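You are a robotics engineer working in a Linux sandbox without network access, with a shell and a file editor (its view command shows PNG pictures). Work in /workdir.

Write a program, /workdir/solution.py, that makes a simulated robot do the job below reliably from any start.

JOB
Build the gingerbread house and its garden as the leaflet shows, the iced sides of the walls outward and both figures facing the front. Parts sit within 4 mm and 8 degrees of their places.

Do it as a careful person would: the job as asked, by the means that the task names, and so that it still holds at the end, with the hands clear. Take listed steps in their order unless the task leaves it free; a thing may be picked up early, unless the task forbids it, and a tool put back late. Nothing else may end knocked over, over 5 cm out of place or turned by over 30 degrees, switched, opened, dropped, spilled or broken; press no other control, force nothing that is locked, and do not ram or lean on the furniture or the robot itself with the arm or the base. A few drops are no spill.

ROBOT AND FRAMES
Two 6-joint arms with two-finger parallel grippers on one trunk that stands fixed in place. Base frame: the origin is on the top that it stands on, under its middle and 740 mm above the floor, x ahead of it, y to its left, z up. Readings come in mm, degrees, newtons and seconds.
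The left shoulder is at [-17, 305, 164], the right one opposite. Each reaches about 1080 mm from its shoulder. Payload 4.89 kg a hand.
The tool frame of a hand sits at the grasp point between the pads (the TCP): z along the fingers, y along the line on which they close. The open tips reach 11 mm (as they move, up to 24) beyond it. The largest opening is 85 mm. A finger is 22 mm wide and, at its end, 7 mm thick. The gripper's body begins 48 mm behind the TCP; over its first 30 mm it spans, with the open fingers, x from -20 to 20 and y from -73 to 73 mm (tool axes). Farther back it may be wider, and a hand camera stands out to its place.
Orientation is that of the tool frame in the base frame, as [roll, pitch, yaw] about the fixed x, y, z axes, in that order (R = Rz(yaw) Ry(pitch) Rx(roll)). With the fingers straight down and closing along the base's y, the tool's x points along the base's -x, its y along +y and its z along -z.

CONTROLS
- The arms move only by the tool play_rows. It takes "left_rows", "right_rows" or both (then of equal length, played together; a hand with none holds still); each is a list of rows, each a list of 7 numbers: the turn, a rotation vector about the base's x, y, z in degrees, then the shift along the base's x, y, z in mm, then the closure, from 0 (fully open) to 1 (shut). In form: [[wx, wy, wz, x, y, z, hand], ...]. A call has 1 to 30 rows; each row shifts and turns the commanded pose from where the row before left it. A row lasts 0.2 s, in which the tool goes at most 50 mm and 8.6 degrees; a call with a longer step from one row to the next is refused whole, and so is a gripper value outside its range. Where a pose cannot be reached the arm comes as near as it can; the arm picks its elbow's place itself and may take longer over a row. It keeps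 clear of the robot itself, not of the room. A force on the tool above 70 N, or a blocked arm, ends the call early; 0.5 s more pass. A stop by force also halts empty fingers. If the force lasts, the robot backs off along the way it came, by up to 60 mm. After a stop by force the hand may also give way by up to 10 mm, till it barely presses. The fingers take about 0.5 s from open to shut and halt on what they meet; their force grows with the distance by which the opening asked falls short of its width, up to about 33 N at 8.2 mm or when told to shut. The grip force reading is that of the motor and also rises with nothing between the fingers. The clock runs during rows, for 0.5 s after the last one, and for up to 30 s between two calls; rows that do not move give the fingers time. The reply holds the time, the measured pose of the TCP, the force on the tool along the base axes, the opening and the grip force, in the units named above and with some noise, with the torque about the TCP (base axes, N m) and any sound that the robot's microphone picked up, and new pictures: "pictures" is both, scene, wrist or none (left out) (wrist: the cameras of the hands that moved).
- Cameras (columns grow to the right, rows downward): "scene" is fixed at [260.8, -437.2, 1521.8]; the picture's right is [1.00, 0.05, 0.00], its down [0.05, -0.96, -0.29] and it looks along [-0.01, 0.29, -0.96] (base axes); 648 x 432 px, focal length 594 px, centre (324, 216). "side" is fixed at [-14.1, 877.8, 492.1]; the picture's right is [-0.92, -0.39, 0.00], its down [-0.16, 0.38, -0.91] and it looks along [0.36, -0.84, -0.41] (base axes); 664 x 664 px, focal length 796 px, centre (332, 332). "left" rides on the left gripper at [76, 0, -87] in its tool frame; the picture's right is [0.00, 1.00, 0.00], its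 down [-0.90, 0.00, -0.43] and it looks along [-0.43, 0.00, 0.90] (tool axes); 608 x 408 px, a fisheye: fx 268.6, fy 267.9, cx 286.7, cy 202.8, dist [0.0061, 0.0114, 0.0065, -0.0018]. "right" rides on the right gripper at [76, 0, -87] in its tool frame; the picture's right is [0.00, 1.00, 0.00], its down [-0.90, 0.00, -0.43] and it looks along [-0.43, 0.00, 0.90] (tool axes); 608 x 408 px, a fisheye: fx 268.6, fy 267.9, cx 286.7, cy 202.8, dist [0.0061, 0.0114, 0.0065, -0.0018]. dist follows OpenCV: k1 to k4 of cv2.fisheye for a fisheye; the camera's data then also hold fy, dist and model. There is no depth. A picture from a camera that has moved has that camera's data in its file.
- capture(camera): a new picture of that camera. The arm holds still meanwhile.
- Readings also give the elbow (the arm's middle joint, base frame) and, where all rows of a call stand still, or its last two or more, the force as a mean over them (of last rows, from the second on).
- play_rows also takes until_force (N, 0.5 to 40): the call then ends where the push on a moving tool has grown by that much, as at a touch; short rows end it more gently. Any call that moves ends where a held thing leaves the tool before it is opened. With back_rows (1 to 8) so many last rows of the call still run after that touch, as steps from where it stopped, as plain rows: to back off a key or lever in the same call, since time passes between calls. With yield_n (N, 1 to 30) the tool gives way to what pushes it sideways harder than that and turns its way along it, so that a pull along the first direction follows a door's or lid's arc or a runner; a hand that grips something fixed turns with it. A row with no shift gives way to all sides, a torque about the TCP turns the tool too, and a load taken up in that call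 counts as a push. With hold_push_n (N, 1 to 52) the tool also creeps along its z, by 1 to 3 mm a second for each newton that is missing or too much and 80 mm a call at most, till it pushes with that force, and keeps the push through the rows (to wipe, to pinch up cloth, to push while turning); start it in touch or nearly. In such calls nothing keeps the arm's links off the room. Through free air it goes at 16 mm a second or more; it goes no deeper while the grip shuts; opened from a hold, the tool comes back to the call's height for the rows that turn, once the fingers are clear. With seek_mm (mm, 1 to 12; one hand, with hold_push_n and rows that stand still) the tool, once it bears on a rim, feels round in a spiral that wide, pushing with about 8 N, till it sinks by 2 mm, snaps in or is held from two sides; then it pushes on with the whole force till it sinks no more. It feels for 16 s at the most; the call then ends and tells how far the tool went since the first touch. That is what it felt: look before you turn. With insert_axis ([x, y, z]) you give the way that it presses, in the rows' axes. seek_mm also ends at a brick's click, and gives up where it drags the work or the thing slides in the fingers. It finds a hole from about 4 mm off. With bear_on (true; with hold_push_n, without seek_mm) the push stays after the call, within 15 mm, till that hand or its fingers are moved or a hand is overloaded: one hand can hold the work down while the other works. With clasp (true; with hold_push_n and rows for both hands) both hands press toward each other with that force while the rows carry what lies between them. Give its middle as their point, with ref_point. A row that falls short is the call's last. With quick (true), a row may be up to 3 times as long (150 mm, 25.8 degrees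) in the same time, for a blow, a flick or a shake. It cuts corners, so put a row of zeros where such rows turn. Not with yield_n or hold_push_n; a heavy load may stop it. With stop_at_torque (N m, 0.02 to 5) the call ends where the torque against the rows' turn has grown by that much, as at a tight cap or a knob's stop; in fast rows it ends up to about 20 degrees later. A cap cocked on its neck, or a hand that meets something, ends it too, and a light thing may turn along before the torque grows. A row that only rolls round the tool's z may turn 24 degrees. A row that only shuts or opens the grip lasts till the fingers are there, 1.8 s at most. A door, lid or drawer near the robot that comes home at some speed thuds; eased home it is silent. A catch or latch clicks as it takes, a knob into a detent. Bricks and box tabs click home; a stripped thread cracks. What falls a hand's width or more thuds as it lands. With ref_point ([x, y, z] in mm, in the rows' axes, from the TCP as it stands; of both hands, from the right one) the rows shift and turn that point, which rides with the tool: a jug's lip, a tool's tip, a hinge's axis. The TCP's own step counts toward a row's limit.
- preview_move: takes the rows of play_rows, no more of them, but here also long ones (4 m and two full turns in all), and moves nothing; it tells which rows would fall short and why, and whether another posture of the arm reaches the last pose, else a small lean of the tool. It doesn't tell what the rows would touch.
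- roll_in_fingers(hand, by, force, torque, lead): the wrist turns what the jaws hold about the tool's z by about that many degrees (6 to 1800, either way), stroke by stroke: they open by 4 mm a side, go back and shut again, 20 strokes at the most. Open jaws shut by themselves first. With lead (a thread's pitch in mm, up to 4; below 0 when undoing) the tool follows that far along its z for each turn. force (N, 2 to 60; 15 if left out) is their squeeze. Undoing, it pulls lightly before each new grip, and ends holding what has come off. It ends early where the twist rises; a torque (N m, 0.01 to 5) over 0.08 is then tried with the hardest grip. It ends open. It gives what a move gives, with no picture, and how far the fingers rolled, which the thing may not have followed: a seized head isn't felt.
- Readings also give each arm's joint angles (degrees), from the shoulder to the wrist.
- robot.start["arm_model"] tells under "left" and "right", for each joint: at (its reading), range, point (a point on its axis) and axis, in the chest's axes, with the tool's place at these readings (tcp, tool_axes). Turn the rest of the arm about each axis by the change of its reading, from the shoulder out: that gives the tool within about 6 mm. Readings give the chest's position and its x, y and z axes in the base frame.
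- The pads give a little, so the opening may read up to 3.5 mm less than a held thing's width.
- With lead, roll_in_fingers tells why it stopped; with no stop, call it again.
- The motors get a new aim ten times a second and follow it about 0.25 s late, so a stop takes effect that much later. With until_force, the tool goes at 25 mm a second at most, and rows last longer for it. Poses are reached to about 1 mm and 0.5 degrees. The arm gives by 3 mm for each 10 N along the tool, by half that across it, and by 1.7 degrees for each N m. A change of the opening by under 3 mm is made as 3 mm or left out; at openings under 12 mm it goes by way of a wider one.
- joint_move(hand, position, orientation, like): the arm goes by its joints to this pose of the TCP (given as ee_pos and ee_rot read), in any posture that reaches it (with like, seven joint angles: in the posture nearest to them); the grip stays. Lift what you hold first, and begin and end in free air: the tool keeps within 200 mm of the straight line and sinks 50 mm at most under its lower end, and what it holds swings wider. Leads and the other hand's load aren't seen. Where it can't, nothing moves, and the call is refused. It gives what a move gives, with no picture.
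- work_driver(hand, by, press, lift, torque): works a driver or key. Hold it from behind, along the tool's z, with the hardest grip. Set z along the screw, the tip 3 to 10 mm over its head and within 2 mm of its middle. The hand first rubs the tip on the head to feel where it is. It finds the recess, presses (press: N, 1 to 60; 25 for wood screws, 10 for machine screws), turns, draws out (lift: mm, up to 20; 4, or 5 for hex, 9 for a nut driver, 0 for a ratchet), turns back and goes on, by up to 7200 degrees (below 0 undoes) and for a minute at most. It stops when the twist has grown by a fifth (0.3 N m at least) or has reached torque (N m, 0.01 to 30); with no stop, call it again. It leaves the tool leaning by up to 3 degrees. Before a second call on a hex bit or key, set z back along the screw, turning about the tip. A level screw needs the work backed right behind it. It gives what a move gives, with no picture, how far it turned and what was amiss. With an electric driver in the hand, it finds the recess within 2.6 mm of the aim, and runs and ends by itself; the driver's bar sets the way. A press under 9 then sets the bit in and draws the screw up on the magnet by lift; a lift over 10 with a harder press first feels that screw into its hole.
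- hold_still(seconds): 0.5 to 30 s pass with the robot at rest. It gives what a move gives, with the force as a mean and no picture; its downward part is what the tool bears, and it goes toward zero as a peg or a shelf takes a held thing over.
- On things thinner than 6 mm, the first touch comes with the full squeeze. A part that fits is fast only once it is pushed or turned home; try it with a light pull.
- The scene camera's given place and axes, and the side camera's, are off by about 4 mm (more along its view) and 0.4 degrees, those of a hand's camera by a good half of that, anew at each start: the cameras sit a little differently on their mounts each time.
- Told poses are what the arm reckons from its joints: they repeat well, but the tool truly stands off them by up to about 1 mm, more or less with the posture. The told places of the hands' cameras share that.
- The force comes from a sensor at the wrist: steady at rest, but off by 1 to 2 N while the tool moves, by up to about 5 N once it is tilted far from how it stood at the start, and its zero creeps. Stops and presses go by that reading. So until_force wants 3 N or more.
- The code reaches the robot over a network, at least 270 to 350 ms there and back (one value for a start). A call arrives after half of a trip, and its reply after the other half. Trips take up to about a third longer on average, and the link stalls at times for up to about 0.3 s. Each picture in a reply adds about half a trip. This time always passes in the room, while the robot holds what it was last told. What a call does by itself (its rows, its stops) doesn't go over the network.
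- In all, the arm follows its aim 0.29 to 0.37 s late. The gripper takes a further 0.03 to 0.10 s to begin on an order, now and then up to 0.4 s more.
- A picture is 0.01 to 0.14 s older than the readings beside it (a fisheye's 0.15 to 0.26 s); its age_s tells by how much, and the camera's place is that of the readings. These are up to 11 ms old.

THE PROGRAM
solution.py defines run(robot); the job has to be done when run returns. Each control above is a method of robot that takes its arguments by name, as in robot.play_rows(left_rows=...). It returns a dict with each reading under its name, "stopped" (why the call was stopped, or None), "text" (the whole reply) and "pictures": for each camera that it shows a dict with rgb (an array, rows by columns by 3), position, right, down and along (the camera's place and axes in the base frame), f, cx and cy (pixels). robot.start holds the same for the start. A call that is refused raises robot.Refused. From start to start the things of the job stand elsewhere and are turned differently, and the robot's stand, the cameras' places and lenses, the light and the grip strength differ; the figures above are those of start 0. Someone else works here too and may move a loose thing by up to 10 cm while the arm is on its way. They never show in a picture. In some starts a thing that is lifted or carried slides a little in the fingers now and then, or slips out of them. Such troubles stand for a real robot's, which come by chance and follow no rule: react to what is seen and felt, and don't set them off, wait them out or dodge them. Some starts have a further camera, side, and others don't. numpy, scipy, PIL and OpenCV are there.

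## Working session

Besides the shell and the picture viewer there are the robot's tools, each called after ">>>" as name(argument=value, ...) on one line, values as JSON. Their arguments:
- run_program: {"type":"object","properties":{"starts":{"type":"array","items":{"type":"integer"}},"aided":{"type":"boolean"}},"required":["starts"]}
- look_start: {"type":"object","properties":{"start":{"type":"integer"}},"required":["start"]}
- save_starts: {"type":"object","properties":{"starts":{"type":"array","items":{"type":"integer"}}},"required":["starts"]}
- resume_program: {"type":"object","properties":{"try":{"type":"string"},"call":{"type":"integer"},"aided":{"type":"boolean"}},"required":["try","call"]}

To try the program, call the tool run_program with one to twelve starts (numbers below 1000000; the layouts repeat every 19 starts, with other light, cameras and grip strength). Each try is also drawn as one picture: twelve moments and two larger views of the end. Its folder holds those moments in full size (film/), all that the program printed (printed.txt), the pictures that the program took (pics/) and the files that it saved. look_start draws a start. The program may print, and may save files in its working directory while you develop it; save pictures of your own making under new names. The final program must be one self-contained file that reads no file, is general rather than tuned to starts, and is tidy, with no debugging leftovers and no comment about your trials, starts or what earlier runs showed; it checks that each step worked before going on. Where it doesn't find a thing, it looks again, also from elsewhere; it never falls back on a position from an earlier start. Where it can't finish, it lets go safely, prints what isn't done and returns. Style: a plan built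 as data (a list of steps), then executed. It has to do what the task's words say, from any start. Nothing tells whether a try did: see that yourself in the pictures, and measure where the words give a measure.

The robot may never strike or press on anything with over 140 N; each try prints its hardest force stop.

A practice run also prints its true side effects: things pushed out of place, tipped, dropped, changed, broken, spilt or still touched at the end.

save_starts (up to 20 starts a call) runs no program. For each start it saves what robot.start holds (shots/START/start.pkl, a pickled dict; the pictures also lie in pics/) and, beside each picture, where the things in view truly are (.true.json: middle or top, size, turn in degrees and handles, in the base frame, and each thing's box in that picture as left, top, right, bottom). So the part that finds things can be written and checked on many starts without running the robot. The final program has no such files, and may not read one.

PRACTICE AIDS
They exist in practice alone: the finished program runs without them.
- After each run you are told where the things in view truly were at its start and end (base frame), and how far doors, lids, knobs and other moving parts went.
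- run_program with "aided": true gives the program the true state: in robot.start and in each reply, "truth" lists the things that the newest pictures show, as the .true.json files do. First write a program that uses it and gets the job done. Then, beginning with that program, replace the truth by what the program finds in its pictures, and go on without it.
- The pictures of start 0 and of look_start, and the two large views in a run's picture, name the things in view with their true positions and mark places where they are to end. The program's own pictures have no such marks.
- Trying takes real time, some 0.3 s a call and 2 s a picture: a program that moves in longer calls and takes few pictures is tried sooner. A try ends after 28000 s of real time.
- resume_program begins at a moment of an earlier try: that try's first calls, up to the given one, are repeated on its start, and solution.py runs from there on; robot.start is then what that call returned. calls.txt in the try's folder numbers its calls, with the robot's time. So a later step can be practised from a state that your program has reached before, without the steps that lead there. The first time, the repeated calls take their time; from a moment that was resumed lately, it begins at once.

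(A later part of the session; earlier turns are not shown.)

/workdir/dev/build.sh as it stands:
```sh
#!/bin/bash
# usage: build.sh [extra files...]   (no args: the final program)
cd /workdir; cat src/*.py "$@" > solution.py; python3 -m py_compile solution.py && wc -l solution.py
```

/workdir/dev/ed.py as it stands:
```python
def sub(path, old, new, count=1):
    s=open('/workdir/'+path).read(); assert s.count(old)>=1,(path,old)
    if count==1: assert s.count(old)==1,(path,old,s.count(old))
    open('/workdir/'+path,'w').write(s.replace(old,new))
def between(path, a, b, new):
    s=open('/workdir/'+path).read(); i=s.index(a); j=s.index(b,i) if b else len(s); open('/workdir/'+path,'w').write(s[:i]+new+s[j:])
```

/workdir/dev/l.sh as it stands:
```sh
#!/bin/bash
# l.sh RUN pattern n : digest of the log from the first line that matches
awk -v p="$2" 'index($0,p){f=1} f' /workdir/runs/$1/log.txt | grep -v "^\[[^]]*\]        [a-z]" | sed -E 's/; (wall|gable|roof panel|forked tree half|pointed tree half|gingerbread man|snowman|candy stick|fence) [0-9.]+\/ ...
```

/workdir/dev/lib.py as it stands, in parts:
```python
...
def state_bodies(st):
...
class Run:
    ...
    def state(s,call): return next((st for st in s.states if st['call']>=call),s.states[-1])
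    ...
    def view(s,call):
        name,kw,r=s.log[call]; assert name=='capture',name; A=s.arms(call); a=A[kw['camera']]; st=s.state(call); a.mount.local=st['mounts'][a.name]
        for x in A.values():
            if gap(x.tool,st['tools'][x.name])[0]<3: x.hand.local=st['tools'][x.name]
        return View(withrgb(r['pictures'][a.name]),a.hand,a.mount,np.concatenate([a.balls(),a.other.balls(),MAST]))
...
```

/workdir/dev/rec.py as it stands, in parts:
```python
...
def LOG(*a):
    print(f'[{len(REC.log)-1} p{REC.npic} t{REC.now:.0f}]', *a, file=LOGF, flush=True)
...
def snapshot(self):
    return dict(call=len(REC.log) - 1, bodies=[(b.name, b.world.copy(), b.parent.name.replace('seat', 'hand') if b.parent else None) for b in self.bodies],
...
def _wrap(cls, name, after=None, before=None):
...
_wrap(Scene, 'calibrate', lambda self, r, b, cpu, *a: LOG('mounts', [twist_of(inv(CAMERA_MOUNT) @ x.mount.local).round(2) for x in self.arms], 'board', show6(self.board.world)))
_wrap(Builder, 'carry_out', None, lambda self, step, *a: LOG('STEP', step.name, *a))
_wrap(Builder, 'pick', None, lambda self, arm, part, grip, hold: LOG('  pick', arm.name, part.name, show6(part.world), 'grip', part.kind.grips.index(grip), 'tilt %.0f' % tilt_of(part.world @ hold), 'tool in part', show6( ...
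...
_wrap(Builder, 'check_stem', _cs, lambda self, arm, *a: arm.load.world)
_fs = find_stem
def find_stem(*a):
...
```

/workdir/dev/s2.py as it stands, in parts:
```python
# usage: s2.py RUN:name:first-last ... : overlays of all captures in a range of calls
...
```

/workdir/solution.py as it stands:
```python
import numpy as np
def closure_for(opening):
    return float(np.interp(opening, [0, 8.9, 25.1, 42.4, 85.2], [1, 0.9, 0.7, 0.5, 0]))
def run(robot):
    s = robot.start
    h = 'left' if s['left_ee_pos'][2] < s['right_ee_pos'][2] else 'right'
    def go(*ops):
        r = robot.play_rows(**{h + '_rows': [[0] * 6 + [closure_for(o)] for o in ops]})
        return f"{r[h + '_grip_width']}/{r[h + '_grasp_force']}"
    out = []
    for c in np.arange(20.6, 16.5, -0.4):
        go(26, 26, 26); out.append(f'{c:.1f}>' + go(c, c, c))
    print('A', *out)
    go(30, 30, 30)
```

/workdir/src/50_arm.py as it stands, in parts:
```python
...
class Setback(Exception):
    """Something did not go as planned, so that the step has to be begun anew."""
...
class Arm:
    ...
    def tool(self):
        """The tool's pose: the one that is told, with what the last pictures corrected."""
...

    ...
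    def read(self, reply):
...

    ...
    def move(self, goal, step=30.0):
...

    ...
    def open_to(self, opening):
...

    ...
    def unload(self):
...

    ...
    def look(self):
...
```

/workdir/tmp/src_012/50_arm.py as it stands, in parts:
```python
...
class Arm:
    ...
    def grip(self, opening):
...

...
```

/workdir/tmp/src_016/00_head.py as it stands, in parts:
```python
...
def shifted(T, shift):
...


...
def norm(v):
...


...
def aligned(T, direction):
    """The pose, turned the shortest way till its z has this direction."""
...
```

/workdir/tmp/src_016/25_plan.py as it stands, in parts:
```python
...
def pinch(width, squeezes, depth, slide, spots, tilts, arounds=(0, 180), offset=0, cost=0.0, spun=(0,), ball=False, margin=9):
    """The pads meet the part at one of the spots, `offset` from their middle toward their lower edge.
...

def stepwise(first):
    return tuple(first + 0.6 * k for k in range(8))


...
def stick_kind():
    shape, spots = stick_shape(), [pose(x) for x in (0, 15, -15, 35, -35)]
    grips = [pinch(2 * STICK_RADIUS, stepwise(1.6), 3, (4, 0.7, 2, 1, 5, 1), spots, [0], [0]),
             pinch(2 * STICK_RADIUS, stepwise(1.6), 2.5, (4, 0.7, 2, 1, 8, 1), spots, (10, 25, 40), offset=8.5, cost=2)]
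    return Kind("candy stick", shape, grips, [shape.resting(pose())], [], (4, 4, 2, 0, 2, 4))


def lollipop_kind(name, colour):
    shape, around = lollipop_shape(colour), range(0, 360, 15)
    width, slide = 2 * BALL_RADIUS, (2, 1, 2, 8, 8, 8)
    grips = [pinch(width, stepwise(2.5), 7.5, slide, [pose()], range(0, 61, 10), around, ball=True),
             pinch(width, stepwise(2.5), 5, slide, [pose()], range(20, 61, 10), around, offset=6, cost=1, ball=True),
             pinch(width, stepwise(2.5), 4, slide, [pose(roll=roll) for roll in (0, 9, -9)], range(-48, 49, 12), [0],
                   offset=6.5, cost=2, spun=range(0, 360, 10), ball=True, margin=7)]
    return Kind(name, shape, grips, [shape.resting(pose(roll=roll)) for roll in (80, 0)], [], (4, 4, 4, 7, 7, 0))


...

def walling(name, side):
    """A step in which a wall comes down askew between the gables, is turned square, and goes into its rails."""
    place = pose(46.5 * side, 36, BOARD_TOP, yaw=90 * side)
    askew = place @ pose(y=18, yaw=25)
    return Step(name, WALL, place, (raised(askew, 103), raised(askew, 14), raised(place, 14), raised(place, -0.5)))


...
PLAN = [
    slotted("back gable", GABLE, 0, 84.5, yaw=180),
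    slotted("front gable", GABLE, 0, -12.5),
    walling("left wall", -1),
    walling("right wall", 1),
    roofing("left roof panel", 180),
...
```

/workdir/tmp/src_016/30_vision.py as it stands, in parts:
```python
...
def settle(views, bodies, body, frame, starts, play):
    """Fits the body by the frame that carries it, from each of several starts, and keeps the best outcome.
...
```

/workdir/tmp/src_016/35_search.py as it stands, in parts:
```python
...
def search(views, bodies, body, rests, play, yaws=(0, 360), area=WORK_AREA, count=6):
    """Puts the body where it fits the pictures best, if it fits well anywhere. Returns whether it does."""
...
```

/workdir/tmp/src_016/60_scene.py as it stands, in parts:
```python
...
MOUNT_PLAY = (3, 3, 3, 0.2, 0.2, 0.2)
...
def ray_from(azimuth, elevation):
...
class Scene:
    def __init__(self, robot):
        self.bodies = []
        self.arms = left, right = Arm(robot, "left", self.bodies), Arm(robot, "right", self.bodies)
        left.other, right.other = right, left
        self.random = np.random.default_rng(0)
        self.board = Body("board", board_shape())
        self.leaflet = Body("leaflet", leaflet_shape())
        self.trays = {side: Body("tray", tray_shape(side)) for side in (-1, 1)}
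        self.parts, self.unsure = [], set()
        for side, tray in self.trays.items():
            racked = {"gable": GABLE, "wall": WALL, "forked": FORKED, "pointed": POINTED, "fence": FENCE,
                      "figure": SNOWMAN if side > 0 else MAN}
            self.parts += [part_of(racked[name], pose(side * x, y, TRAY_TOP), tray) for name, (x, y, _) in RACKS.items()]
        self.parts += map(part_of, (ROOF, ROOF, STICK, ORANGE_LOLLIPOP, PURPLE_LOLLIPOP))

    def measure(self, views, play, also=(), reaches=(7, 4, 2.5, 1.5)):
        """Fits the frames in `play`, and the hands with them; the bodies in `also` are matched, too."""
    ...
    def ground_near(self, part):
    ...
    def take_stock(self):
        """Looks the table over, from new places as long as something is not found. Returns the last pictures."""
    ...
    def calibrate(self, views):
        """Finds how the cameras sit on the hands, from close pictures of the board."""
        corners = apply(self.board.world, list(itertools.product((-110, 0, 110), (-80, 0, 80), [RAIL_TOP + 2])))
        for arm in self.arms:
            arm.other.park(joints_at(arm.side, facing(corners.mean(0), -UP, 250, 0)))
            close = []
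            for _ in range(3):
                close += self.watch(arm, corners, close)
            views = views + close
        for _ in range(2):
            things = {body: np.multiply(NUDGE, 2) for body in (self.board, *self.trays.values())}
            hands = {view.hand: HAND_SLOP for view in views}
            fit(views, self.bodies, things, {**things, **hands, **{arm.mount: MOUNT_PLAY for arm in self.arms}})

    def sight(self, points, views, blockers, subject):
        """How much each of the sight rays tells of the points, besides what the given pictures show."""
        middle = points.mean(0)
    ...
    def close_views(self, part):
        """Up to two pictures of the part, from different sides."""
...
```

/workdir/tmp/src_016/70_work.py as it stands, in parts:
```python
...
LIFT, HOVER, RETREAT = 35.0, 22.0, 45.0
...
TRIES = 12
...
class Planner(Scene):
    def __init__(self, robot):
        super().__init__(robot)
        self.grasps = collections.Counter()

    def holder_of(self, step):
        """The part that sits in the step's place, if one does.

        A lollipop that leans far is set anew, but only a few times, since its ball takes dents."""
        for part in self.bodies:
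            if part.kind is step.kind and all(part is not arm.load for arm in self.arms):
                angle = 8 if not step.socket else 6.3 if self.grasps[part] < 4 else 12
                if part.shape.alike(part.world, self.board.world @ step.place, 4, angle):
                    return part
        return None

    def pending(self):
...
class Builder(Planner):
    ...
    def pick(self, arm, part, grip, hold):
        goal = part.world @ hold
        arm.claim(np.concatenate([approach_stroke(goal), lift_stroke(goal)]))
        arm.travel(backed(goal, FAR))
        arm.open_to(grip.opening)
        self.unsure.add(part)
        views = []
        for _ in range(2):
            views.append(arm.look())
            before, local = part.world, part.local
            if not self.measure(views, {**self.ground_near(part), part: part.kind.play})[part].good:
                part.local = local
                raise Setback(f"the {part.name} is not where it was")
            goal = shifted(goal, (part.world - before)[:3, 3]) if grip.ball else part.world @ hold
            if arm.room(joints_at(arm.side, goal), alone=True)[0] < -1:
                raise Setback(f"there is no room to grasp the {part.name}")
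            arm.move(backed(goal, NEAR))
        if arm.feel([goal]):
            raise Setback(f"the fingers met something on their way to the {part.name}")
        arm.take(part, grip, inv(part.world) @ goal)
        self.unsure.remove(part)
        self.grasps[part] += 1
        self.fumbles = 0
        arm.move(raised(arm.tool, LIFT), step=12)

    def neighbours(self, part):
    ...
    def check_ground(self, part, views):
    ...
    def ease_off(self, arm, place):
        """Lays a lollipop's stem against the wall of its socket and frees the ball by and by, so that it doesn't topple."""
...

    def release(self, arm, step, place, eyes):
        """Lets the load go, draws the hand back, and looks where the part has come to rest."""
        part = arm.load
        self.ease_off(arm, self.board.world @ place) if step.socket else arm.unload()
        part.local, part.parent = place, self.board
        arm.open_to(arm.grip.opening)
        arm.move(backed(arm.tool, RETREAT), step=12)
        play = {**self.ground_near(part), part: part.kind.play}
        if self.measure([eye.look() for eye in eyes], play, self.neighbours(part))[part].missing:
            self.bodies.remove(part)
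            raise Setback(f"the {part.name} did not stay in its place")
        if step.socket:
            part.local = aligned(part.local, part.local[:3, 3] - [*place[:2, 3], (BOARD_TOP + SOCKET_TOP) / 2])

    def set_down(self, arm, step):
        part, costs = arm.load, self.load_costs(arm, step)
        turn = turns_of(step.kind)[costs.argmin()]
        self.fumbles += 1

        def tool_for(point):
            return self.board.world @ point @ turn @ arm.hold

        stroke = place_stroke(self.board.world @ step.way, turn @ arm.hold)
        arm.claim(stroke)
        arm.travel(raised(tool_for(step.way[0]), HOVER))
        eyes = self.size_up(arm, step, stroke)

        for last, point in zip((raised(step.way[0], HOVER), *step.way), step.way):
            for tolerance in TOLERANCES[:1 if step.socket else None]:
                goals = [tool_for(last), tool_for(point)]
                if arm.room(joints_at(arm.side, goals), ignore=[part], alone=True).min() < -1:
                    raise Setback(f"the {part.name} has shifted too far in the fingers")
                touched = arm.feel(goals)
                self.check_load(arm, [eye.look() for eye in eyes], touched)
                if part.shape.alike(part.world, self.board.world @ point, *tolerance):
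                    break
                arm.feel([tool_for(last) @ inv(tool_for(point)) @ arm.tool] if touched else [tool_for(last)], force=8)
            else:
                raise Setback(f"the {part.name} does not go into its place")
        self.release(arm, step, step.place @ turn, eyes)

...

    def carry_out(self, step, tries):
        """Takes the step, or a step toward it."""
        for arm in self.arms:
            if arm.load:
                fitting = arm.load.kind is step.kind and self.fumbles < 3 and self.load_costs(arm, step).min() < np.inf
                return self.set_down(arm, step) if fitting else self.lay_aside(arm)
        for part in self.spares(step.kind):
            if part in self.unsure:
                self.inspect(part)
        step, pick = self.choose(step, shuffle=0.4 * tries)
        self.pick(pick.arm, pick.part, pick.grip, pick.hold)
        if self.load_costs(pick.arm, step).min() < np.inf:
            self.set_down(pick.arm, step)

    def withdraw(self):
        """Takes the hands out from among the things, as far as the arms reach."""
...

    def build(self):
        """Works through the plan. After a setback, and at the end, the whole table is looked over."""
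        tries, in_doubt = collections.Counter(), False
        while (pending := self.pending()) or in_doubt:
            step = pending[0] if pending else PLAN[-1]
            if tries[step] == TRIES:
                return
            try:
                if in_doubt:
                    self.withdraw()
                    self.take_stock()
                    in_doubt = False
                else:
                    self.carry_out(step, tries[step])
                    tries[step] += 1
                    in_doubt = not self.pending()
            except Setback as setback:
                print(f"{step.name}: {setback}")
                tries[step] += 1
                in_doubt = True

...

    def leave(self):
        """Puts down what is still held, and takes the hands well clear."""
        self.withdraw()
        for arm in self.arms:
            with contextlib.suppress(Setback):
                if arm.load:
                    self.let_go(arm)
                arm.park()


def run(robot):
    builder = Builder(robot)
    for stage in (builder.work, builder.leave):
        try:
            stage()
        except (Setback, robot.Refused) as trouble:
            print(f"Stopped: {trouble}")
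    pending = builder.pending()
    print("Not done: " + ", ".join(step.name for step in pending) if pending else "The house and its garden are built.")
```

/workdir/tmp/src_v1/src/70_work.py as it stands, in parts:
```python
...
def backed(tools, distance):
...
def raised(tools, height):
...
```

```bash
cd /workdir; export OMP_NUM_THREADS=1; python3 - <<'EOF'
exec(open('/workdir/dev/ed.py').read())
p='src/25_plan.py'
sub(p,'''def stepwise(first):
    return tuple(first + 0.6 * k for k in range(8))''','''def stepwise(first, step=0.6):
    return tuple(first + step * k for k in range(8))''')
sub(p,'pinch(width, stepwise(2.5),','pinch(width, stepwise(1.5, 0.5),',0)
sub(p,'pinch(2 * STICK_RADIUS, stepwise(1.6),','pinch(2 * STICK_RADIUS, stepwise(1.1, 0.3),',0)
EOF
W=200 dev/l.sh 016_start21 "[110 " 400 | awk -F'[][]' '$2+0>=108 && $2+0<=160' | cut -c1-200 | head -40; python3 dev/s2.py 016_start21:orange:118-140 n=5
```

```text
[110] fit 2 board 0.91/2336 [-0.1 -0. 0. 0. -0. -0. ]; tray 0.87/814 [-0.2 0. 0. 0. -0. 0. ]; orange lol 0.62/60 [-0.1 0.8 -1.4 0.3 -0.2 -0. ]
[112] felt [-0.1, -0.7, 0.0]
[113] stopped: stopped in row 3 (left hand): the held thing left the tool; the commanded pose is now the measured one [0.2, -0.8, 0.0]
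[113] grip 18.5 -> 19.2 1.1
[115] grip 17.9 -> 19.2 2.9
[122] fit 3 board 0.90/2985 [0.6 0.4 -0. -0. -0. 0.1]; tray 0.75/607 [0.1 -0. 0. 0. -0. 0.2]
[122] lead 3.3
[122] lead 3.4
[122] held doubt [stem] True 3 turned 1.1 w 19.2 1.7 on board [-109.4 -33.8 101.7 1. -0.7 -75.4]
[123] felt [0.1, -0.6, 0.3]
[125] fit 2 board 0.88/2001 [-0.2 0. -0. -0. -0. -0. ]; tray 0.79/309 [-0. 0. 0. 0. -0. 0.]
[125] held [-0. 0.1 0. -0. 0. 0. ] w 19.2 2.5 on board [-107.4 -33.9 80. -0. 0. -74.9]
[126] felt [0.1, -0.5, 2.7]
[128] fit 2 board 0.85/1842 [-0.1 0.1 -0. -0. -0. 0. ]; tray 0.81/296 [0. 0.2 0. 0. -0. -0. ]
[128] held [-0. -0. 0. 0. -0. -0.] w 19.2 2.3 on board [-107.3 -33.7 59.6 -0. 0. -74.9]
[129] felt [0.1, -0.2, 2.7]
[135] fit 2 board 0.90/2041 [0.2 -0. -0. -0. -0. -0. ]; tray 0.79/324 [-0. -0.1 0. 0. -0. -0. ]; orange lol 0.45/68 [-0.9 0.8 -4.7 -0.2 0.3 0. ]
[135] RESULT o lean 1.8 grasps 2 tooltilt 7 d.z 0.12 askew -0.01 true 11 along 0.8 across 0.9 r 1.2
[135] placed orange lol off by [-0.9 0.8 -4.7 -1.3 -1.4 0. ]
[135] STEP purple lol 0
[135] chose purple lol [221.2 -8.1 59.5 -0.1 -0. -89.9] cost 2.4
[135] pick right purple lol [217.7 -11.4 59.7 -5.7 3.6 164.8] grip 0 tilt 0 tool in part [-1. -1.6 16.2 179.8 -6.7 60. ]
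[138] fit 1 board 0.94/1163 [-0.1 -0.7 0. -0. 0. -0. ]; tray 0.88/361 [-0.5 -0.1 -0. -0. 0. 0.1]; purple lol 0.79/16 [0.5 -0.4 -1.2 -0.3 0.1 0. ]
[140] fit 2 board 0.93/2351 [-0. 0.2 0. -0. 0. 0. ]; tray 0.89/674 [0.1 0.3 0. 0. -0. -0. ]; purple lol 0.90/50 [-0.2 -0.4 -1.6 0.1 -0.5 0. ]
[142] felt [-0.4, -0.4, 1.9]
[143] grip 18.5 -> 20.0 4.1
[145] stopped: stopped in row 28 (right hand): the held thing left the tool; the commanded pose is now the measured one [-0.2, -0.7, -0.1]
[146] SETBACK the purple lol has slipped out of the fingers
```

View /workdir/tmp/a.png

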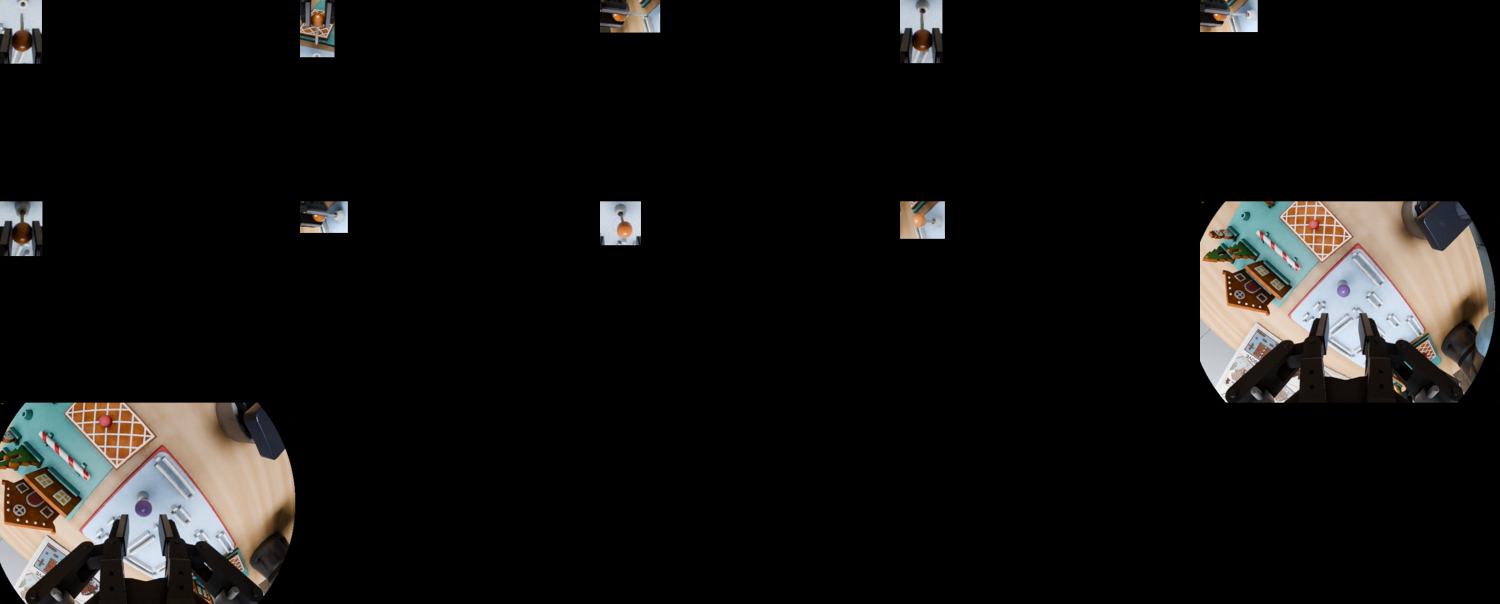

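```bash
cd /workdir; sed -n '/^class Match/,$p' src/30_vision.py; sed -n '/^def aligned/,/^$/p' src/00_head.py; sed -n '/^class Body/,$p' src/10_solid.py; grep -n "def alike" -A12 src/10_solid.py; grep -n "def lollipop_shape" -A8 src/20_kit.py
```

```text
class Match:
    """How many of a body's edge points were found in the pictures, and how many were expected."""
    found: float
    expected: float

    @property
    def share(self):
        return self.found / (self.expected + 3)

    @property
    def score(self):
        return self.found - 0.3 * self.expected

    @property
    def good(self):
        return self.share > 0.5

    @property
    def missing(self):
        return self.expected > 15 and self.share < 0.4

    @property
    def absent(self):
        return self.found < 0.4 * self.expected - 7


def fit(views, bodies, shown, play, reaches=(7, 4, 2.5, 1.5), spacing=4.0):
    """Moves the frames in `play` till the edges of the `shown` bodies lie on those of the pictures.

    `play` gives for each frame how far it may be off in each of its own six directions. Returns a match
    for each shown body."""
    start = {link: link.local for link in play}
    column = {link: slice(6 * i, 6 * i + 6) for i, link in enumerate(play)}
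    spread = np.maximum(np.concatenate([[], *play.values()]), 1e-4)
    groups = []
    for stage, reach in enumerate(reaches):
        if stage in (0, len(reaches) - 2):
            groups = [Edges(view, body, bodies, spacing) for view in views for body in shown]
        for edges in groups:
            edges.match(reach)
        slopes = [np.zeros((len(edges.points), len(spread))) for edges in groups]
        for edges, J in zip(groups, slopes):
            for link, slope in edges.slopes():
                if link in play:
                    J[:, column[link]] += slope
        for scale in (0.6 * reach, 0.35 * reach, 0.25 * reach) if play else ():
            away = np.concatenate([twist_of(inv(start[link]) @ link.local) for link in play])
            normal, pull = np.diag(spread ** -2.0), -away / spread ** 2
            for edges, J in zip(groups, slopes):
                misses = edges.misses()
                weights = edges.weights / (1 + (misses / scale) ** 2) ** 2
                normal += J.T @ (J * weights[:, None])
                pull -= J.T @ (weights * misses)
            change = np.linalg.solve(normal, pull)
            for link in play:
                link.local = link.local @ twisted(change[column[link]])
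    return {body: Match(*np.sum([edges.agreement() for edges in groups if edges.body is body], axis=0)) for body in shown}


def settle(views, bodies, body, frame, starts, play):
    """Fits the body by the frame that carries it, from each of several starts, and keeps the best outcome.

    A start is a pose of the frame and how much it is disliked. Returns the match."""
    def tried(start, cost):
        frame.local = start
        match = fit(views, bodies, [body], {frame: play}, (9, 5, 2.5, 1.5))[body]
        return match.score - cost, frame.local, match

    _, frame.local, match = max(itertools.starmap(tried, starts), key=lambda outcome: outcome[0])
    return match


HUES = np.array([[1 / 3, 1 / 3, 1 / 3], [1.5, -1.5, 0.0], [0.0, 1.5, -1.5]]).T


def stem_scores(view, ball, directions):
    """How plainly the picture shows a grey stem from the ball in each direction, be it lighter or darker than its ground."""
    eye = view.camera[:3, 3]
    points = ball + np.arange(BALL_RADIUS + 2.5, BALL_HEIGHT - 2, 2.5)[:, None] * directions[:, None]
    pixels, rays = view.project(points), unit(points - eye)
    sideways = view.project(points + unit(np.cross(directions[:, None], rays))) - pixels
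    blur = 1.3 * norm(ball - eye) / view.focal[0]

    def hues(offset):
        return np.log(view.colours(pixels + offset * sideways) + 15) @ HUES

    step = np.min([norm(hues(edge + blur) - hues(edge - blur)) for edge in (-STEM_RADIUS, STEM_RADIUS)], axis=0)
    grey_and_even = 1 / (1 + 9 * norm(hues(0)[..., 1:]) ** 2) / (1 + 6 * norm(np.gradient(hues(0), axis=1)))
    seen = view.shows(pixels) & (look_up(view.robot_depth, pixels) > norm(points - eye))
    seen &= norm(np.cross(ball - eye, rays)) > BALL_RADIUS + 2
    return ((grey_and_even * step / (step + 0.2) - 0.12) * seen).sum(1)


def find_stem(views, lollipop):
    """A lollipop's pose, turned about its ball to where the pictures show its stem, and its lead over other turns."""
    leads = []
    for widest, count in ((60, 81), (1.5, 11)):
        turns = np.array(list(itertools.product(*[np.linspace(-widest, widest, count)] * 2, [0])))
        directions = -Rotation.from_rotvec(turns, degrees=True).apply(UP) @ lollipop[:3, :3].T
        scores = sum(stem_scores(view, lollipop[:3, 3], directions) for view in views)
        best = scores.argmax()
        leads.append(scores[best] - scores[norm(turns - turns[best]) > 6].max(initial=0))
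        lollipop = lollipop @ twisted(np.r_[0, 0, 0, turns[best]])
    return lollipop, leads[0]


def aligned(T, direction):
    """The pose, turned the shortest way till its z has this direction."""
    x, y, z = unit(direction) @ T[:3, :3]
    return T @ twisted(np.r_[0, 0, 0, unit([-y, x, 0]) * math.degrees(math.acos(min(z, 1)))])

62:    def alike(self, A, B, distance, angle):
63-        """Whether the shape lies much the same in both poses."""
64-        traces = np.einsum("sij,ij->s", (A @ self.symmetries)[:, :3, :3], B[:3, :3])
65-        return (norm(apply(A, self.middle) - apply(B, self.middle)) < distance
66-                and traces.max() > 1 + 2 * math.cos(math.radians(angle)))
67-
68-    def squashed(self, axis, share):
69-        squash = np.eye(3) - share * np.outer(axis, axis)
70-        solids = [Solid(self.middle + (s.points - self.middle) @ squash, s.colour, s.hard) for s in self.solids]
71-        return Shape(solids, self.symmetries, self.clarity)
72-
73-    def cast(self, origin, rays):
74-        """Depth, face normal and colour where each ray first meets the shape."""
113:def lollipop_shape(colour):
114-    """Its frame lies at the middle of the ball, with the stem along -z."""
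115-    return Shape([lathe(arc(0, 0, BALL_RADIUS + 0.1, -80, 80, 9), colour),
116-                  lathe([(STEM_RADIUS, -BALL_HEIGHT), (STEM_RADIUS, -9)], ICING, sides=12)], spins(72))
117-
118-
119-def rail(at, span, clear, foot, top, colour):
120-    """A rail along x, `clear` away from the axis on its +y side, with a lead-in at its top."""
121-    profile = [(0, foot), (0, top - 2), (2, top), (5.2, top), (7, foot)]
```

```bash
cd /workdir; python3 - <<'EOF'
import glob,re
for d in sorted(glob.glob('/workdir/runs/016_*')):
    last={}; out=[]
    for l in open(d+'/log.txt'):
        m=re.search(r't(\d+)\] RESULT (\w) lean (\S+) grasps (\d+) tooltilt (\d+).*true (\S+) along (\S+) across (\S+) r (\S+)',l)
        if m: last[m[2]]=m
        m=re.search(r't(\d+)\] LATER \w+ (\w) true (\S+) r (\S+)',l)
        if m and m[2] in last: a=last[m[2]]; out.append(f'{m[2]} lean {a[3]:>4} r {a[9]} ({a[6]}) -> {m[4]} ({m[3]}) dt {int(m[1])-int(a[1])}')
    print(d[-7:],' | '.join(out))
EOF
grep -h RESULT runs/016_*/log.txt | awk '{print $7, $NF, $11, $17}' | sort -n | awk '{a[$1]=a[$1]" "$2"("$3"/"$4")"} END{for(k in a) print k, a[k]}' | sed 's#/-1##g'
```

```text
_start0 o lean  1.8 r 2.6 (3) -> 3.1 (4) dt 214 | p lean  2.8 r 5.4 (-1) -> 5.9 (-1) dt 137
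start17 o lean  2.8 r 2.7 (3) -> 3.1 (4) dt 234 | p lean  1.0 r 5.4 (-1) -> 6.2 (-1) dt 146
start20 
start21 o lean  1.8 r 1.2 (11) -> 6.9 (11) dt 865 | p lean  1.0 r 1.0 (-1) -> 1.6 (-1) dt 149
start23 o lean -1.8 r 3.2 (5) -> 4.5 (6) dt 226 | p lean -1.8 r 4.1 (-1) -> 5.2 (-1) dt 154
start26 o lean  1.8 r 2.5 (5) -> 4.3 (7) dt 226 | p lean  1.8 r 2.8 (-1) -> 2.1 (-1) dt 147
start30 o lean  1.0 r 3.1 (5) -> 5.1 (7) dt 223 | p lean  1.8 r 3.4 (-1) -> 2.6 (-1) dt 146
start32 o lean  1.0 r 2.4 (3) -> 2.3 (3) dt 214 | p lean -1.8 r 4.2 (-1) -> 4.9 (-1) dt 140
start33 o lean  0.0 r 5.5 (8) -> 5.7 (8) dt 201 | p lean -1.8 r 4.5 (-1) -> 4.5 (-1) dt 120
start35 o lean -1.8 r 3.6 (5) -> 4.0 (6) dt 248 | p lean  1.8 r 2.5 (-1) -> 2.6 (-1) dt 164
_start6 o lean  0.0 r 0.6 (0) -> 0.5 (0) dt 219 | p lean -1.8 r 3.6 (-1) -> 5.5 (-1) dt 143
_start9 
2.8  2.0(9/3) 2.7(2/4) 2.7(6/3) 3.9(1) 4.9(2) 4.9(51) 5.4(4) 5.7(4)
1.0  0.5(9/0) 1.0(5) 1.6(17) 1.7(1) 2.4(5/3) 3.1(2/5) 5.2(67/8) 5.4(3)
-1.8  1.5(1/2) 2.1(49) 2.2(54) 2.2(6) 2.8(9/5) 3.2(6/5) 3.6(2/5) 3.6(8) 3.7(5/6) 4.1(3) 4.2(7) 4.5(2) 5.0(18/8)
-2.8  1.7(6/3) 2.3(3) 2.5(8) 2.6(5/4) 2.8(50/4) 3.4(6/5) 4.6(8/7) 4.9(1/7)
1.8  1.2(7/11) 2.1(13/2) 2.5(2) 2.5(7) 2.5(8/5) 2.6(39/4) 2.6(6/3) 2.8(9) 2.9(43/5) 3.4(6) 3.7(39) 5.2(39) 5.4(1)
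0.0  0.4(72) 0.6(5/0) 0.8(29) 0.8(5/2) 3.0(7) 4.4(4) 5.5(11/8) 5.7(6) 5.9(15/10)
```

```bash
cd /workdir; export OMP_NUM_THREADS=1; python3 - <<'EOF'
exec(open('/workdir/dev/ed.py').read())
p='src/25_plan.py'
sub(p,'''def walling(name, side):''','''def leaning(place, x, y):
    """The pose of a lollipop that sits in the socket of this place, with its ball so far off."""
    return aligned(shifted(place, [x, y, 0]), [x, y, BALL_HEIGHT - (SOCKET_TOP - BOARD_TOP) / 2])


def walling(name, side):''')
p='src/70_work.py'
sub(p,"self.grasps = collections.Counter()","self.tries = collections.Counter()")
sub(p,"A lollipop that leans far is set anew, but only a few times, since its ball takes dents.","A lollipop that leans far is set anew, but only a few times.")
sub(p,"6.3 if self.grasps[part] < 4 else 12","6.3 if self.tries[step] < 7 else 12")
sub(p,"        self.grasps[part] += 1\n","")
between(p,"    def release(self","    def set_down(",'''    def check_lean(self, part, step, views):
        """Measures how far a lollipop leans in its socket."""
        self.check_ground(part, views)
        part.parent, ring = self.board, [5 * ray_from(azimuth, 0)[:2] for azimuth in range(0, 360, 60)]
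        starts = [(leaning(step.place, *offset), 0) for offset in [(0, 0), *ring]]
        match = settle(views, self.bodies, part, part, starts, (2, 2, 0.4, 1, 1, 0))
        part.local = leaning(step.place, *(part.local - step.place)[:2, 3])
        return match

    def check_rest(self, part, step, views):
        """Measures where a part has come to rest."""
        if step.socket:
            match = self.check_lean(part, step, views)
        else:
            match = self.measure(views, {**self.ground_near(part), part: part.kind.play}, self.neighbours(part))[part]
        if match.missing:
            self.bodies.remove(part)
            raise Setback(f"the {part.name} did not stay in its place")

    def release(self, arm, step, place, eyes):
        """Lets the load go, draws the hand back, and looks at the outcome."""
        part = arm.load
        self.ease_off(arm, self.board.world @ place) if step.socket else arm.unload()
        part.local, part.parent = place, self.board
        arm.open_to(arm.grip.opening)
        arm.move(backed(arm.tool, RETREAT), step=12)
        self.check_rest(part, step, [eye.look() for eye in eyes])

''')
between(p,"    def build(self):","    def leave(self):",'''    def review(self):
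        """Looks the whole table over and, once all is built, the lollipops closely, since they may sag."""
        self.withdraw()
        views = self.take_stock()
        if not self.calibrated:
            self.calibrate(views)
        for step in PLAN:
            if step.socket and not self.pending() and (views := self.close_views(self.holder_of(step))):
                self.check_rest(self.holder_of(step), step, views)

    def build(self):
        """Works through the plan, with a review at the start, after each setback and at the end."""
        for arm in self.arms:
            arm.move(raised(arm.tool, max(380 - arm.tool[2, 3], 0)))
        in_doubt = True
        while (pending := self.pending()) or in_doubt:
            step = pending[0] if pending else PLAN[-1]
            if self.tries[step] == TRIES:
                return
            try:
                if in_doubt:
                    self.review()
                    in_doubt = False
                else:
                    self.carry_out(step)
                    self.tries[step] += 1
                    in_doubt = not self.pending()
            except (Setback, self.robot.Refused) as setback:
                print(f"{step.name}: {setback}")
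                self.tries[step] += 1
                in_doubt = True

''')
sub(p,"def carry_out(self, step, tries):","def carry_out(self, step):")
sub(p,"shuffle=0.4 * tries","shuffle=0.4 * self.tries[step]")
sub(p,"builder.work, builder.leave","builder.build, builder.leave")
p='src/60_scene.py'
sub(p,"        self.bodies = []\n","        self.robot, self.bodies, self.calibrated = robot, [], False\n")
sub(p,'''**{arm.mount: MOUNT_PLAY for arm in self.arms}})

''','''**{arm.mount: MOUNT_PLAY for arm in self.arms}})
        self.calibrated = True

''')
EOF
show(){ grep -v "^\[[^]]*\]        [a-z]" runs/$1/log.txt | awk -F'[][ ]' -v a=$2 -v b=$3 '$2+0>=a && $2+0<=b' | sed -E 's/ p[0-9]+ t[0-9]+//; s/ +/ /g; s/\[ /[/g; s/ cpu [0-9.]+//; s/lollipop/lol/g' | cut -c1-${W:-170}; }; declare -f show > dev/show.sh; echo 'show "$@"' >> dev/show.sh; chmod +x dev/show.sh; sed -i '1i #!/bin/bash\ncd /workdir' dev/show.sh; dev/show.sh 016_start17 36 82 | grep -v felt; grep -n "STEP.*fence" runs/016_start33/log.txt
```

```text
[36] fit 2 tray 0.69/446 [0.2 0.1 -0. 0. 0. -0. ]; orange lol 0.87/158 [-0.3 0.1 -0.1 0.2 -0. 0. ]
[36] inspected orange lol [146.2 526.7 10.2 78. -0.2 -156.9] -> [146.3 526.7 11. 77.9 -0.1 -156.6]
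[36] chose orange lol [275.2 258.9 59.1 0. -0. -91.9] cost 6.6
[36] pick left orange lol [146.3 526.7 11. 77.9 -0.1 -156.6] grip 1 tilt 60 tool in part [-1.9 11.6 16. 171.4 17.6 85.5]
[40] fit 1 tray 0.81/384 [0.2 0.6 0. 0. -0. 0.1]; orange lol 0.67/45 [0.3 0.1 -0.3 -0.2 0.5 -0. ]
[42] fit 2 tray 0.79/840 [-0.1 -0.3 0. 0. -0. 0. ]; orange lol 0.62/100 [0. -0.4 -0.5 -0.2 -0.1 -0. ]
[45] grip 18.5 -> 20.5 4.0
[53] fit 3 board 0.91/3714 [0.2 0.1 -0. 0. 0. 0. ]; tray 0.82/744 [0.2 -0.4 0. 0. -0. -0.1]
[53] lead 0.2
[53] lead 0.2
[53] held doubt [stem] False 3 turned 0.0 w 20.0 3.1 on board [-107.6 -33.9 101.5 -0.3 -0.2 -164.9]
[55] fit 4 board 0.91/4788 [0.2 -0. -0. -0. -0. -0. ]; tray 0.78/1041 [0.1 0.1 0. 0. -0. 0. ]
[55] lead 3.9
[55] lead 4.1
[55] held doubt [stem] True 4 turned 4.1 w 20.0 3.1 on board [-107.8 -34.6 102.9 -0.8 -4.2 -161.7]
[58] fit 2 board 0.87/2489 [-0.1 0.1 -0. -0. 0. 0. ]; tray 0.75/666 [-0.5 0.1 -0. -0. -0. 0. ]
[58] held [0. -0. -0.1 -0. 0. 0. ] w 20.0 2.8 on board [-108.5 -34.1 79.6 0.5 0.2 -165.3]
[58] SETBACK the orange lol has shifted too far in the fingers
[71] survey lost []
[71] STEP orange lol 1
[78] fit 3 board 0.91/2948 [1. -0.8 0.1 -0. -0. 0. ]; tray 0.72/634 [0.5 -0.7 -0.1 0. 0. 0. ]
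[78] lead 6.5
[78] lead 6.5
[78] held doubt [stem] True 3 turned 1.8 w 20.0 3.2 on board [-108.7 -33.6 101.6 -0.6 -2. 74.2]
[81] fit 2 board 0.89/1865 [-0.3 0.1 0. -0. -0. -0. ]; tray 0.75/402 [-0.3 0.3 -0. 0. 0. -0. ]
[81] held [-0. 0.1 -0.1 -0. 0. 0. ] w 20.0 2.9 on board [-107.8 -33.8 79.4 0.4 0.1 74.8]
[82] stopped: stopped in row 9 (left hand): the force on the tool changed by as much as was asked; the commanded pose now lies on the row's line, as far along as the tool
170:[239 p90 t709] STEP left fence 0
187:[265 p100 t774] STEP right fence 0
```

```bash
cd /workdir; dev/show.sh 016_start33 239 330 | grep -v felt | cut -c1-200 | head -50; dev/show.sh 016_start35 232 260 | grep -v felt | grep "STEP\|pick\|SETB"
```

```text
[239] fit 2 board 0.90/2385 [0. -0.1 -0. -0. 0. 0. ]; tray 0.73/321 [0.1 0. 0. 0. -0. 0. ]; purple lol 0.81/79 [-2.1 4. -0.1 -0.6 1.2 0. ]
[239] RESULT p lean -1.8 grasps 3 tooltilt 2 d.z 0.03 askew -0.01 true -1 along -4.0 across -2.1 r 4.5
[239] placed purple lol off by [-2.1 4. -0.1 -5.6 -3. 0.1]
[239] STEP left fence 0
[239] chose left fence [101.9 237. 12. -0.1 -0. -89.7] cost 4.8
[239] pick right fence [195.3 -202.3 8. -0. -0. -90.2] grip 0 tilt 0 tool in part [-0. 0. 40.9 180. 0. 180. ]
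[242] fit 1 tray 0.71/487 [-0.3 -0.4 -0. 0. 0. -0. ]; fence 0.87/123 [0.8 -0. -0.4 0. 0.1 -0.1]
[244] fit 2 tray 0.69/985 [0. 0.2 0. 0. 0. 0. ]; fence 0.87/421 [0.6 -0.2 -1. -0.4 0. 0.2]
[247] grip 6.5 -> 6.9 4.8
[255] fit 2 board 0.82/1561 [0.1 -0.3 0. 0. 0. 0. ]; orange lol 0.64/46
[255] held doubt [1.1 0.4 -2. 0.4 -0.6 0.4] w 6.9 4.8 on board [-96.2 -89.7 52.1 -0.4 -0.7 179.5]
[258] fit 2 board 0.78/1358 [0. 0.1 -0. 0. 0. -0. ]; orange lol 0.53/48
[258] held [-0.2 0. 0.6 0. 0.3 -0. ] w 6.9 4.6 on board [-96.2 -89.9 27.7 0. 0. 180. ]
[261] fit 2 board 0.76/1243 [-0.1 -0. -0. -0. -0. -0. ]; orange lol 0.47/36
[261] held [-0. 0. 0.2 0. -0.3 0. ] w 6.9 4.4 on board [-95.6 -90.1 11.8 0. -0.3 180. ]
[265] fit 2 board 0.81/1562 [0.2 0.2 -0. -0. -0. 0. ]; fence 0.53/413 [-0.2 0.4 -0.1 -0.1 -0.4 0.1]; orange lol 0.69/65
[265] placed left fence off by [-0.2 0.4 -0.1 -0.1 -0.4 0.1]
[265] STEP right fence 0
[265] chose right fence [103. 44.8 12. -0.1 -0. -89.6] cost 9.4
[265] pick left fence [197.1 502. 8. 0. -0.1 -90. ] grip 1 tilt 30 tool in part [0. 15.8 32.1 -180. -30. -90. ]
[270] fit 1 tray 0.74/430 [0.9 -0. -0. 0. 0. 0. ]; fence 0.71/163 [-0.2 0. -0.2 0.7 0.2 -0.1]
[272] fit 2 tray 0.75/793 [0.1 0. 0. 0. 0. 0. ]; fence 0.78/368 [0.4 -1.5 -1.7 -2.8 0.1 0.1]
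[275] grip 70.0 -> 71.6 4.4
[280] fit 2 board 0.89/2200 [-0.3 -0.3 0. -0. -0. 0. ]; tray 0.76/744 [-0.8 -0.3 -0. 0. -0. 0. ]; orange lol 0.66/62 [0.2 0.2 0.1 -0.6 0.8 -0. ]
[280] LATER fences o true 8 r 5.7
[284] fit 2 board 0.72/1164 [0.7 0.6 0. -0. 0. -0.1]; tray 0.61/513 [0.1 0.1 -0.1 0. -0. -0. ]; purple lol 0.79/53 [0.4 0.2 -0.2 0.5 -0.1 0. ]
[284] LATER fences p true -1 r 4.5
[284] let go
[286] stopped: stopped in row 29 (left hand): the force on the tool changed by as much as was asked; the commanded pose now lies on the row's line, as far along as the to
[291] wall 1718 {'play_rows': (185, 359), 'capture': (106, 108)}
[248] STEP right fence 0
[248] pick right fence [234.9 450.2 7.9 -0. -0.1 -91.7] grip 0 tilt 0 tool in part [0. -0. 40.9 180. 0. -0. ]
[251] SETBACK the right arm did not arrive (it fell short)
```

```bash
cd /workdir; export OMP_NUM_THREADS=1; cat dev/fake.py; python3 - <<'EOF'
exec(open('/workdir/dev/ed.py').read())
sub('dev/rec.py',"LOG('STEP', step.name, *a)","LOG('STEP', step.name, self.tries[step])")
sub('dev/rec.py',"_fs = find_stem","""_wrap(Builder, 'check_lean', lambda self, r, b, cpu, part, step, views: (LOG('  LEAN', part.name, 'r %.1f z %.1f' % (norm((part.local - step.place)[:2, 3]), 0), f'{r.share:.2f}/{r.expected:.0f}', len(views)), REC.states.append(snapshot(self))))
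_fs = find_stem""")
EOF
```

```text
# planning-only test: true world = stored survey, vision stubbed
exec(open('/workdir/dev/lib.py').read())
def heading(T): return np.degrees(np.arctan2(T[1,0],T[0,0]))
class Fake:
    class Refused(Exception): pass
    def __init__(s,n):
        s.start=pickle.load(open(f'/workdir/shots/{n}/start.pkl','rb')); s.r=dict(s.start); s.T={h:pose(*s.r[h+'_ee_pos'],*s.r[h+'_ee_rot']) for h in('left','right')}; s.rows=0; s.B=None; s.carry=0; s.high=0
    def play_rows(s,**kw):
        for h,sd in (('left',1),('right',-1)):
            for row in kw.get(h+'_rows',[]):
                assert norm(row[:3])<8.6 and norm(row[3:6])<50,row
                s.T[h][:3,:3]=Rotation.from_rotvec(row[:3],degrees=True).as_matrix()@s.T[h][:3,:3]; s.T[h][:3,3]+=row[3:6]; s.rows+=1
                s.r[h+'_grip_width']=float(np.interp(row[6],[0,.5,.7,.9,1],[85.2,42.4,25.1,8.9,0])); s.r[h+'_grasp_force']=5.0
                if s.B and s.B.arms[sd<0].load: s.carry+=norm(row[3:6]); s.high=max(s.high,s.T[h][2,3])
            s.r[h+'_ee_pos']=s.T[h][:3,3].copy(); s.r[h+'_ee_rot']=Rotation.from_matrix(s.T[h][:3,:3]).as_euler('xyz',degrees=True); s.r[h+'_joint angles']=np.insert(joints_at(sd,s.T[h])[0],2,0)
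        s.rows+=4
        return {**s.r,'stopped':None}
    def capture(s,camera): return s.start
def fit(views,bodies,shown,play,*a,**k): return {b:Match(90,100) for b in shown}
def settle(*a): return Match(90,100)
def candidates(*a): return []
def find_stem(v,T): return T,5
Evidence=lambda *a:None
View.depth_of=lambda s,b:None
def fake_survey(self,views):
    if self.board in self.bodies: return []
    S=pickle.load(open(f'/workdir/tmp/surv{N}.pkl','rb')); g=lambda n:[T for m,T in S if m==n]
    self.board.local,=g('board'); self.leaflet.local,=g('leaflet'); self.trays[1].local,self.trays[-1].local=g('tray')
    for p,T in zip(self.parts[-5:],g('roof')+g('stick')+g('lolli')):
        p.local=T
        if p.kind is ROOF: p.local=pose(*T[:2,3],8,yaw=heading(T))
        if p.kind is STICK: p.local=pose(*T[:2,3],13.7,yaw=heading(T))
        if p.kind.grips[0].ball and T[2,2]<0.7:
            on=any((np.abs(apply(inv(t.world),T[:3,3])[:2])<[116,111]).all() for t in self.trays.values()); p.local=T.copy(); p.local[2,3]=18.5 if on else 10.5
    self.bodies+=[self.board,self.leaflet,*self.trays.values(),*self.parts]; self.unsure|=set(self.parts[-5:]); return []
Scene.survey=fake_survey
_pick=Builder.pick; _set=Builder.set_down; _watch=Scene.watch
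def pick(self,arm,part,grip,hold):
    F.B=self; F.carry=F.high=0; g=part.kind.grips.index(grip); OUT.append(f'{part.name[:4]}{"/"+str(g) if g else ""}:{arm.name[0].upper()}{tilt_of(part.world@hold):.0f}'); _pick(self,arm,part,grip,hold)
def set_down(self,arm,step):
    _set(self,arm,step); OUT[-1]+=f'>{tilt_of(arm.tool):.0f}'+('*' if step not in PLAN else '')+(f'[{F.carry:.0f},{F.high:.0f}]' if VERB or F.carry>700 or F.high>260 else '')
def watch(self,arm,points,*a,**k):
    v=_watch(self,arm,points,*a,**k)
    if not v: OUT.append('(NOVIEW)')
    elif VERB: d=v[0].camera[:3,3]-points.mean(0); OUT.append(f'(d{norm(d):.0f} e{np.degrees(np.arcsin(d[2]/norm(d))):.0f})')
    return v
Builder.pick=pick; Builder.set_down=set_down; Scene.watch=watch
TRIES=3
if __name__=='__main__':
  VERB='-v' in sys.argv
  for N in [int(a) for a in sys.argv[1:] if a!='-v']:
    F=Fake(N); OUT=[]; t=time.time()
    run(F)
    print(N,f'sim {F.rows*.2:.0f}s cpu {time.time()-t:.0f}',*OUT,flush=True)
```

```bash
cd /workdir; export OMP_NUM_THREADS=1; sed -i 's/F.carry>700 or F.high>260/F.carry>900 or F.high>330/; s/^TRIES=3/TRIES=4/' dev/fake.py; (timeout 560 python3 dev/fake.py 0 1 2 3 4 5 6 7 8 9 > tmp/f1.txt 2>&1 &  timeout 560 python3 dev/fake.py 10 11 12 13 14 15 16 17 18 > tmp/f2.txt 2>&1; wait); cat tmp/f1.txt tmp/f2.txt | grep -v "are built" | sed -E 's/(gabl|wall|roof|cand|fork|poin|ging|snow|fenc):[LR]([0-9]|1[0-9]|2[0-4])>([0-9]|1[0-9]|2[0-4])( |$)//g' | cut -c1-330
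```

```text
0 sim 916s cpu 53 roof:R0>40 roof:R0>40 oran/1:L50>35 (NOVIEW) purp/1:R60>38 fenc/2:L24>24
1 sim 1070s cpu 83 roof:L0>40 roof/2:L36>10 oran/1:L60>63* oran/1:L40>40 purp/1:L30>57 fenc/2:L36>36* fenc:L0>0[1209,437]
2 sim 986s cpu 57 roof:L0>40 roof/1:L24>18 oran:L10>11 purp/1:R40>52 fenc/2:L36>36* 
3 sim 933s cpu 47 roof:L0>40 roof/1:L24>16 oran/1:L30>56 purp/1:R20>64 fenc:L36>36[958,325]
4 sim 946s cpu 78 roof:R0>40 roof/1:L12>30 (NOVIEW) oran/1:R40>56 (NOVIEW) purp/1:R40>41[1031,309] fenc/2:L36>36* 
5 sim 977s cpu 102 roof:L0>40 roof:R0>40 oran/1:L40>43 purp/1:R40>42* purp/1:R50>30 fenc/2:L24>24
6 sim 957s cpu 69 roof:R0>40 roof:R0>40 oran:L10>12 purp:L10>72 fenc:L48>48* 
7 sim 962s cpu 71 roof:R0>40 roof:R0>40 oran/2:L37>39* oran/1:L30>50 purp/2:R12>74 fenc/2:L24>24
10 sim 985s cpu 74 roof:R0>40 roof:R0>40 oran/1:L30>34* oran/1:L40>40 purp/2:R48>48 fenc/2:L24>24
11 sim 918s cpu 54 roof:R0>40 roof:R0>40 oran:L10>12 purp/1:L20>67 
12 sim 942s cpu 42 roof:L0>40 roof:R0>40 oran/1:L20>73 purp/1:R40>44 
13 sim 979s cpu 75 roof:L0>40 roof:R0>40 oran/1:L30>37* oran/1:L40>40 purp/1:R60>33 fenc/2:L24>24
14 sim 929s cpu 74 roof:L0>40 roof/1:L24>16 oran:L10>12 purp:R0>1 fenc/2:L24>24
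15 sim 959s cpu 45 roof:R0>40 roof:R0>40 oran/1:L60>23 purp/1:R30>55 fenc/2:L24>24
16 sim 927s cpu 65 roof:R0>40 roof:R0>40 oran:L10>10 purp/1:L30>53 fenc/2:L24>24
17 sim 919s cpu 68 roof:L0>40 roof/1:L24>16 oran/1:L60>24 purp:R0>3 
18 sim 920s cpu 56 roof:R0>40 roof:R0>40 oran/1:L50>36 purp/1:L20 (NOVIEW) (NOVIEW)>67 
```

```bash
cd /workdir; export OMP_NUM_THREADS=1; cat > dev/t_lean.py <<'EOF'
exec(open('/workdir/dev/lib.py').read())
import re
for d in sorted(glob.glob('/workdir/runs/016_*')):
    R=Run(d.split('/')[-1]); out=[]
    for l in open(d+'/log.txt'):
        m=re.match(r'\[(\d+) .*RESULT o .*true (\S+) along.* r (\S+)',l)
        if not m: continue
        c=int(m[1]); V=[R.view(k) for k in (c-1,c) if R.log[k][0]=='capture']; B=state_bodies(R.state(c))
        S=Builder.__new__(Builder); S.bodies=B; S.board=next(b for b in B if b.name=='board'); S.check_ground=lambda *a:None
        part=next(b for b in B if 'orange' in b.name); mt=S.check_lean(part,PLAN[13],V)
        out.append(f'{m[2]}:{m[3]}>{norm((part.local-PLAN[13].place)[:2,3]):.1f}({mt.share:.2f})')
    print(d[-7:],*out)
EOF
python3 dev/t_lean.py; dev/build.sh dev/rec.py
```

```text
_start0 4:2.8>3.2(0.65) 6:3.7>3.7(0.78) 3:2.6>2.5(0.70)
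start17 8:5.0>5.2(0.70) 7:4.6>4.8(0.87) 3:2.7>3.0(0.79)
start20
start21 10:5.9>5.9(0.66) 11:1.2>6.5(0.60)
start23 5:2.9>3.4(0.65) 5:3.4>3.7(0.73) 5:3.2>3.3(0.80)
start26 8:5.2>5.3(0.81) 5:2.8>2.7(0.64) 5:2.5>4.1(0.67)
start30 2:1.5>1.7(0.76) 3:1.7>1.5(0.79) 5:3.1>3.1(0.79)
start32 4:2.6>2.7(0.82) 4:2.6>2.9(0.81) 3:2.4>2.4(0.75)
start33 2:2.1>1.3(0.62) 0:0.5>0.5(0.74) 8:5.5>5.6(0.65)
start35 2:0.8>1.2(0.73) 4:2.7>2.6(0.70) 5:3.6>3.7(0.72)
_start6 3:2.0>1.4(0.73) 7:4.9>5.3(0.50) 0:0.6>0.5(0.52)
_start9
2195 solution.py
```

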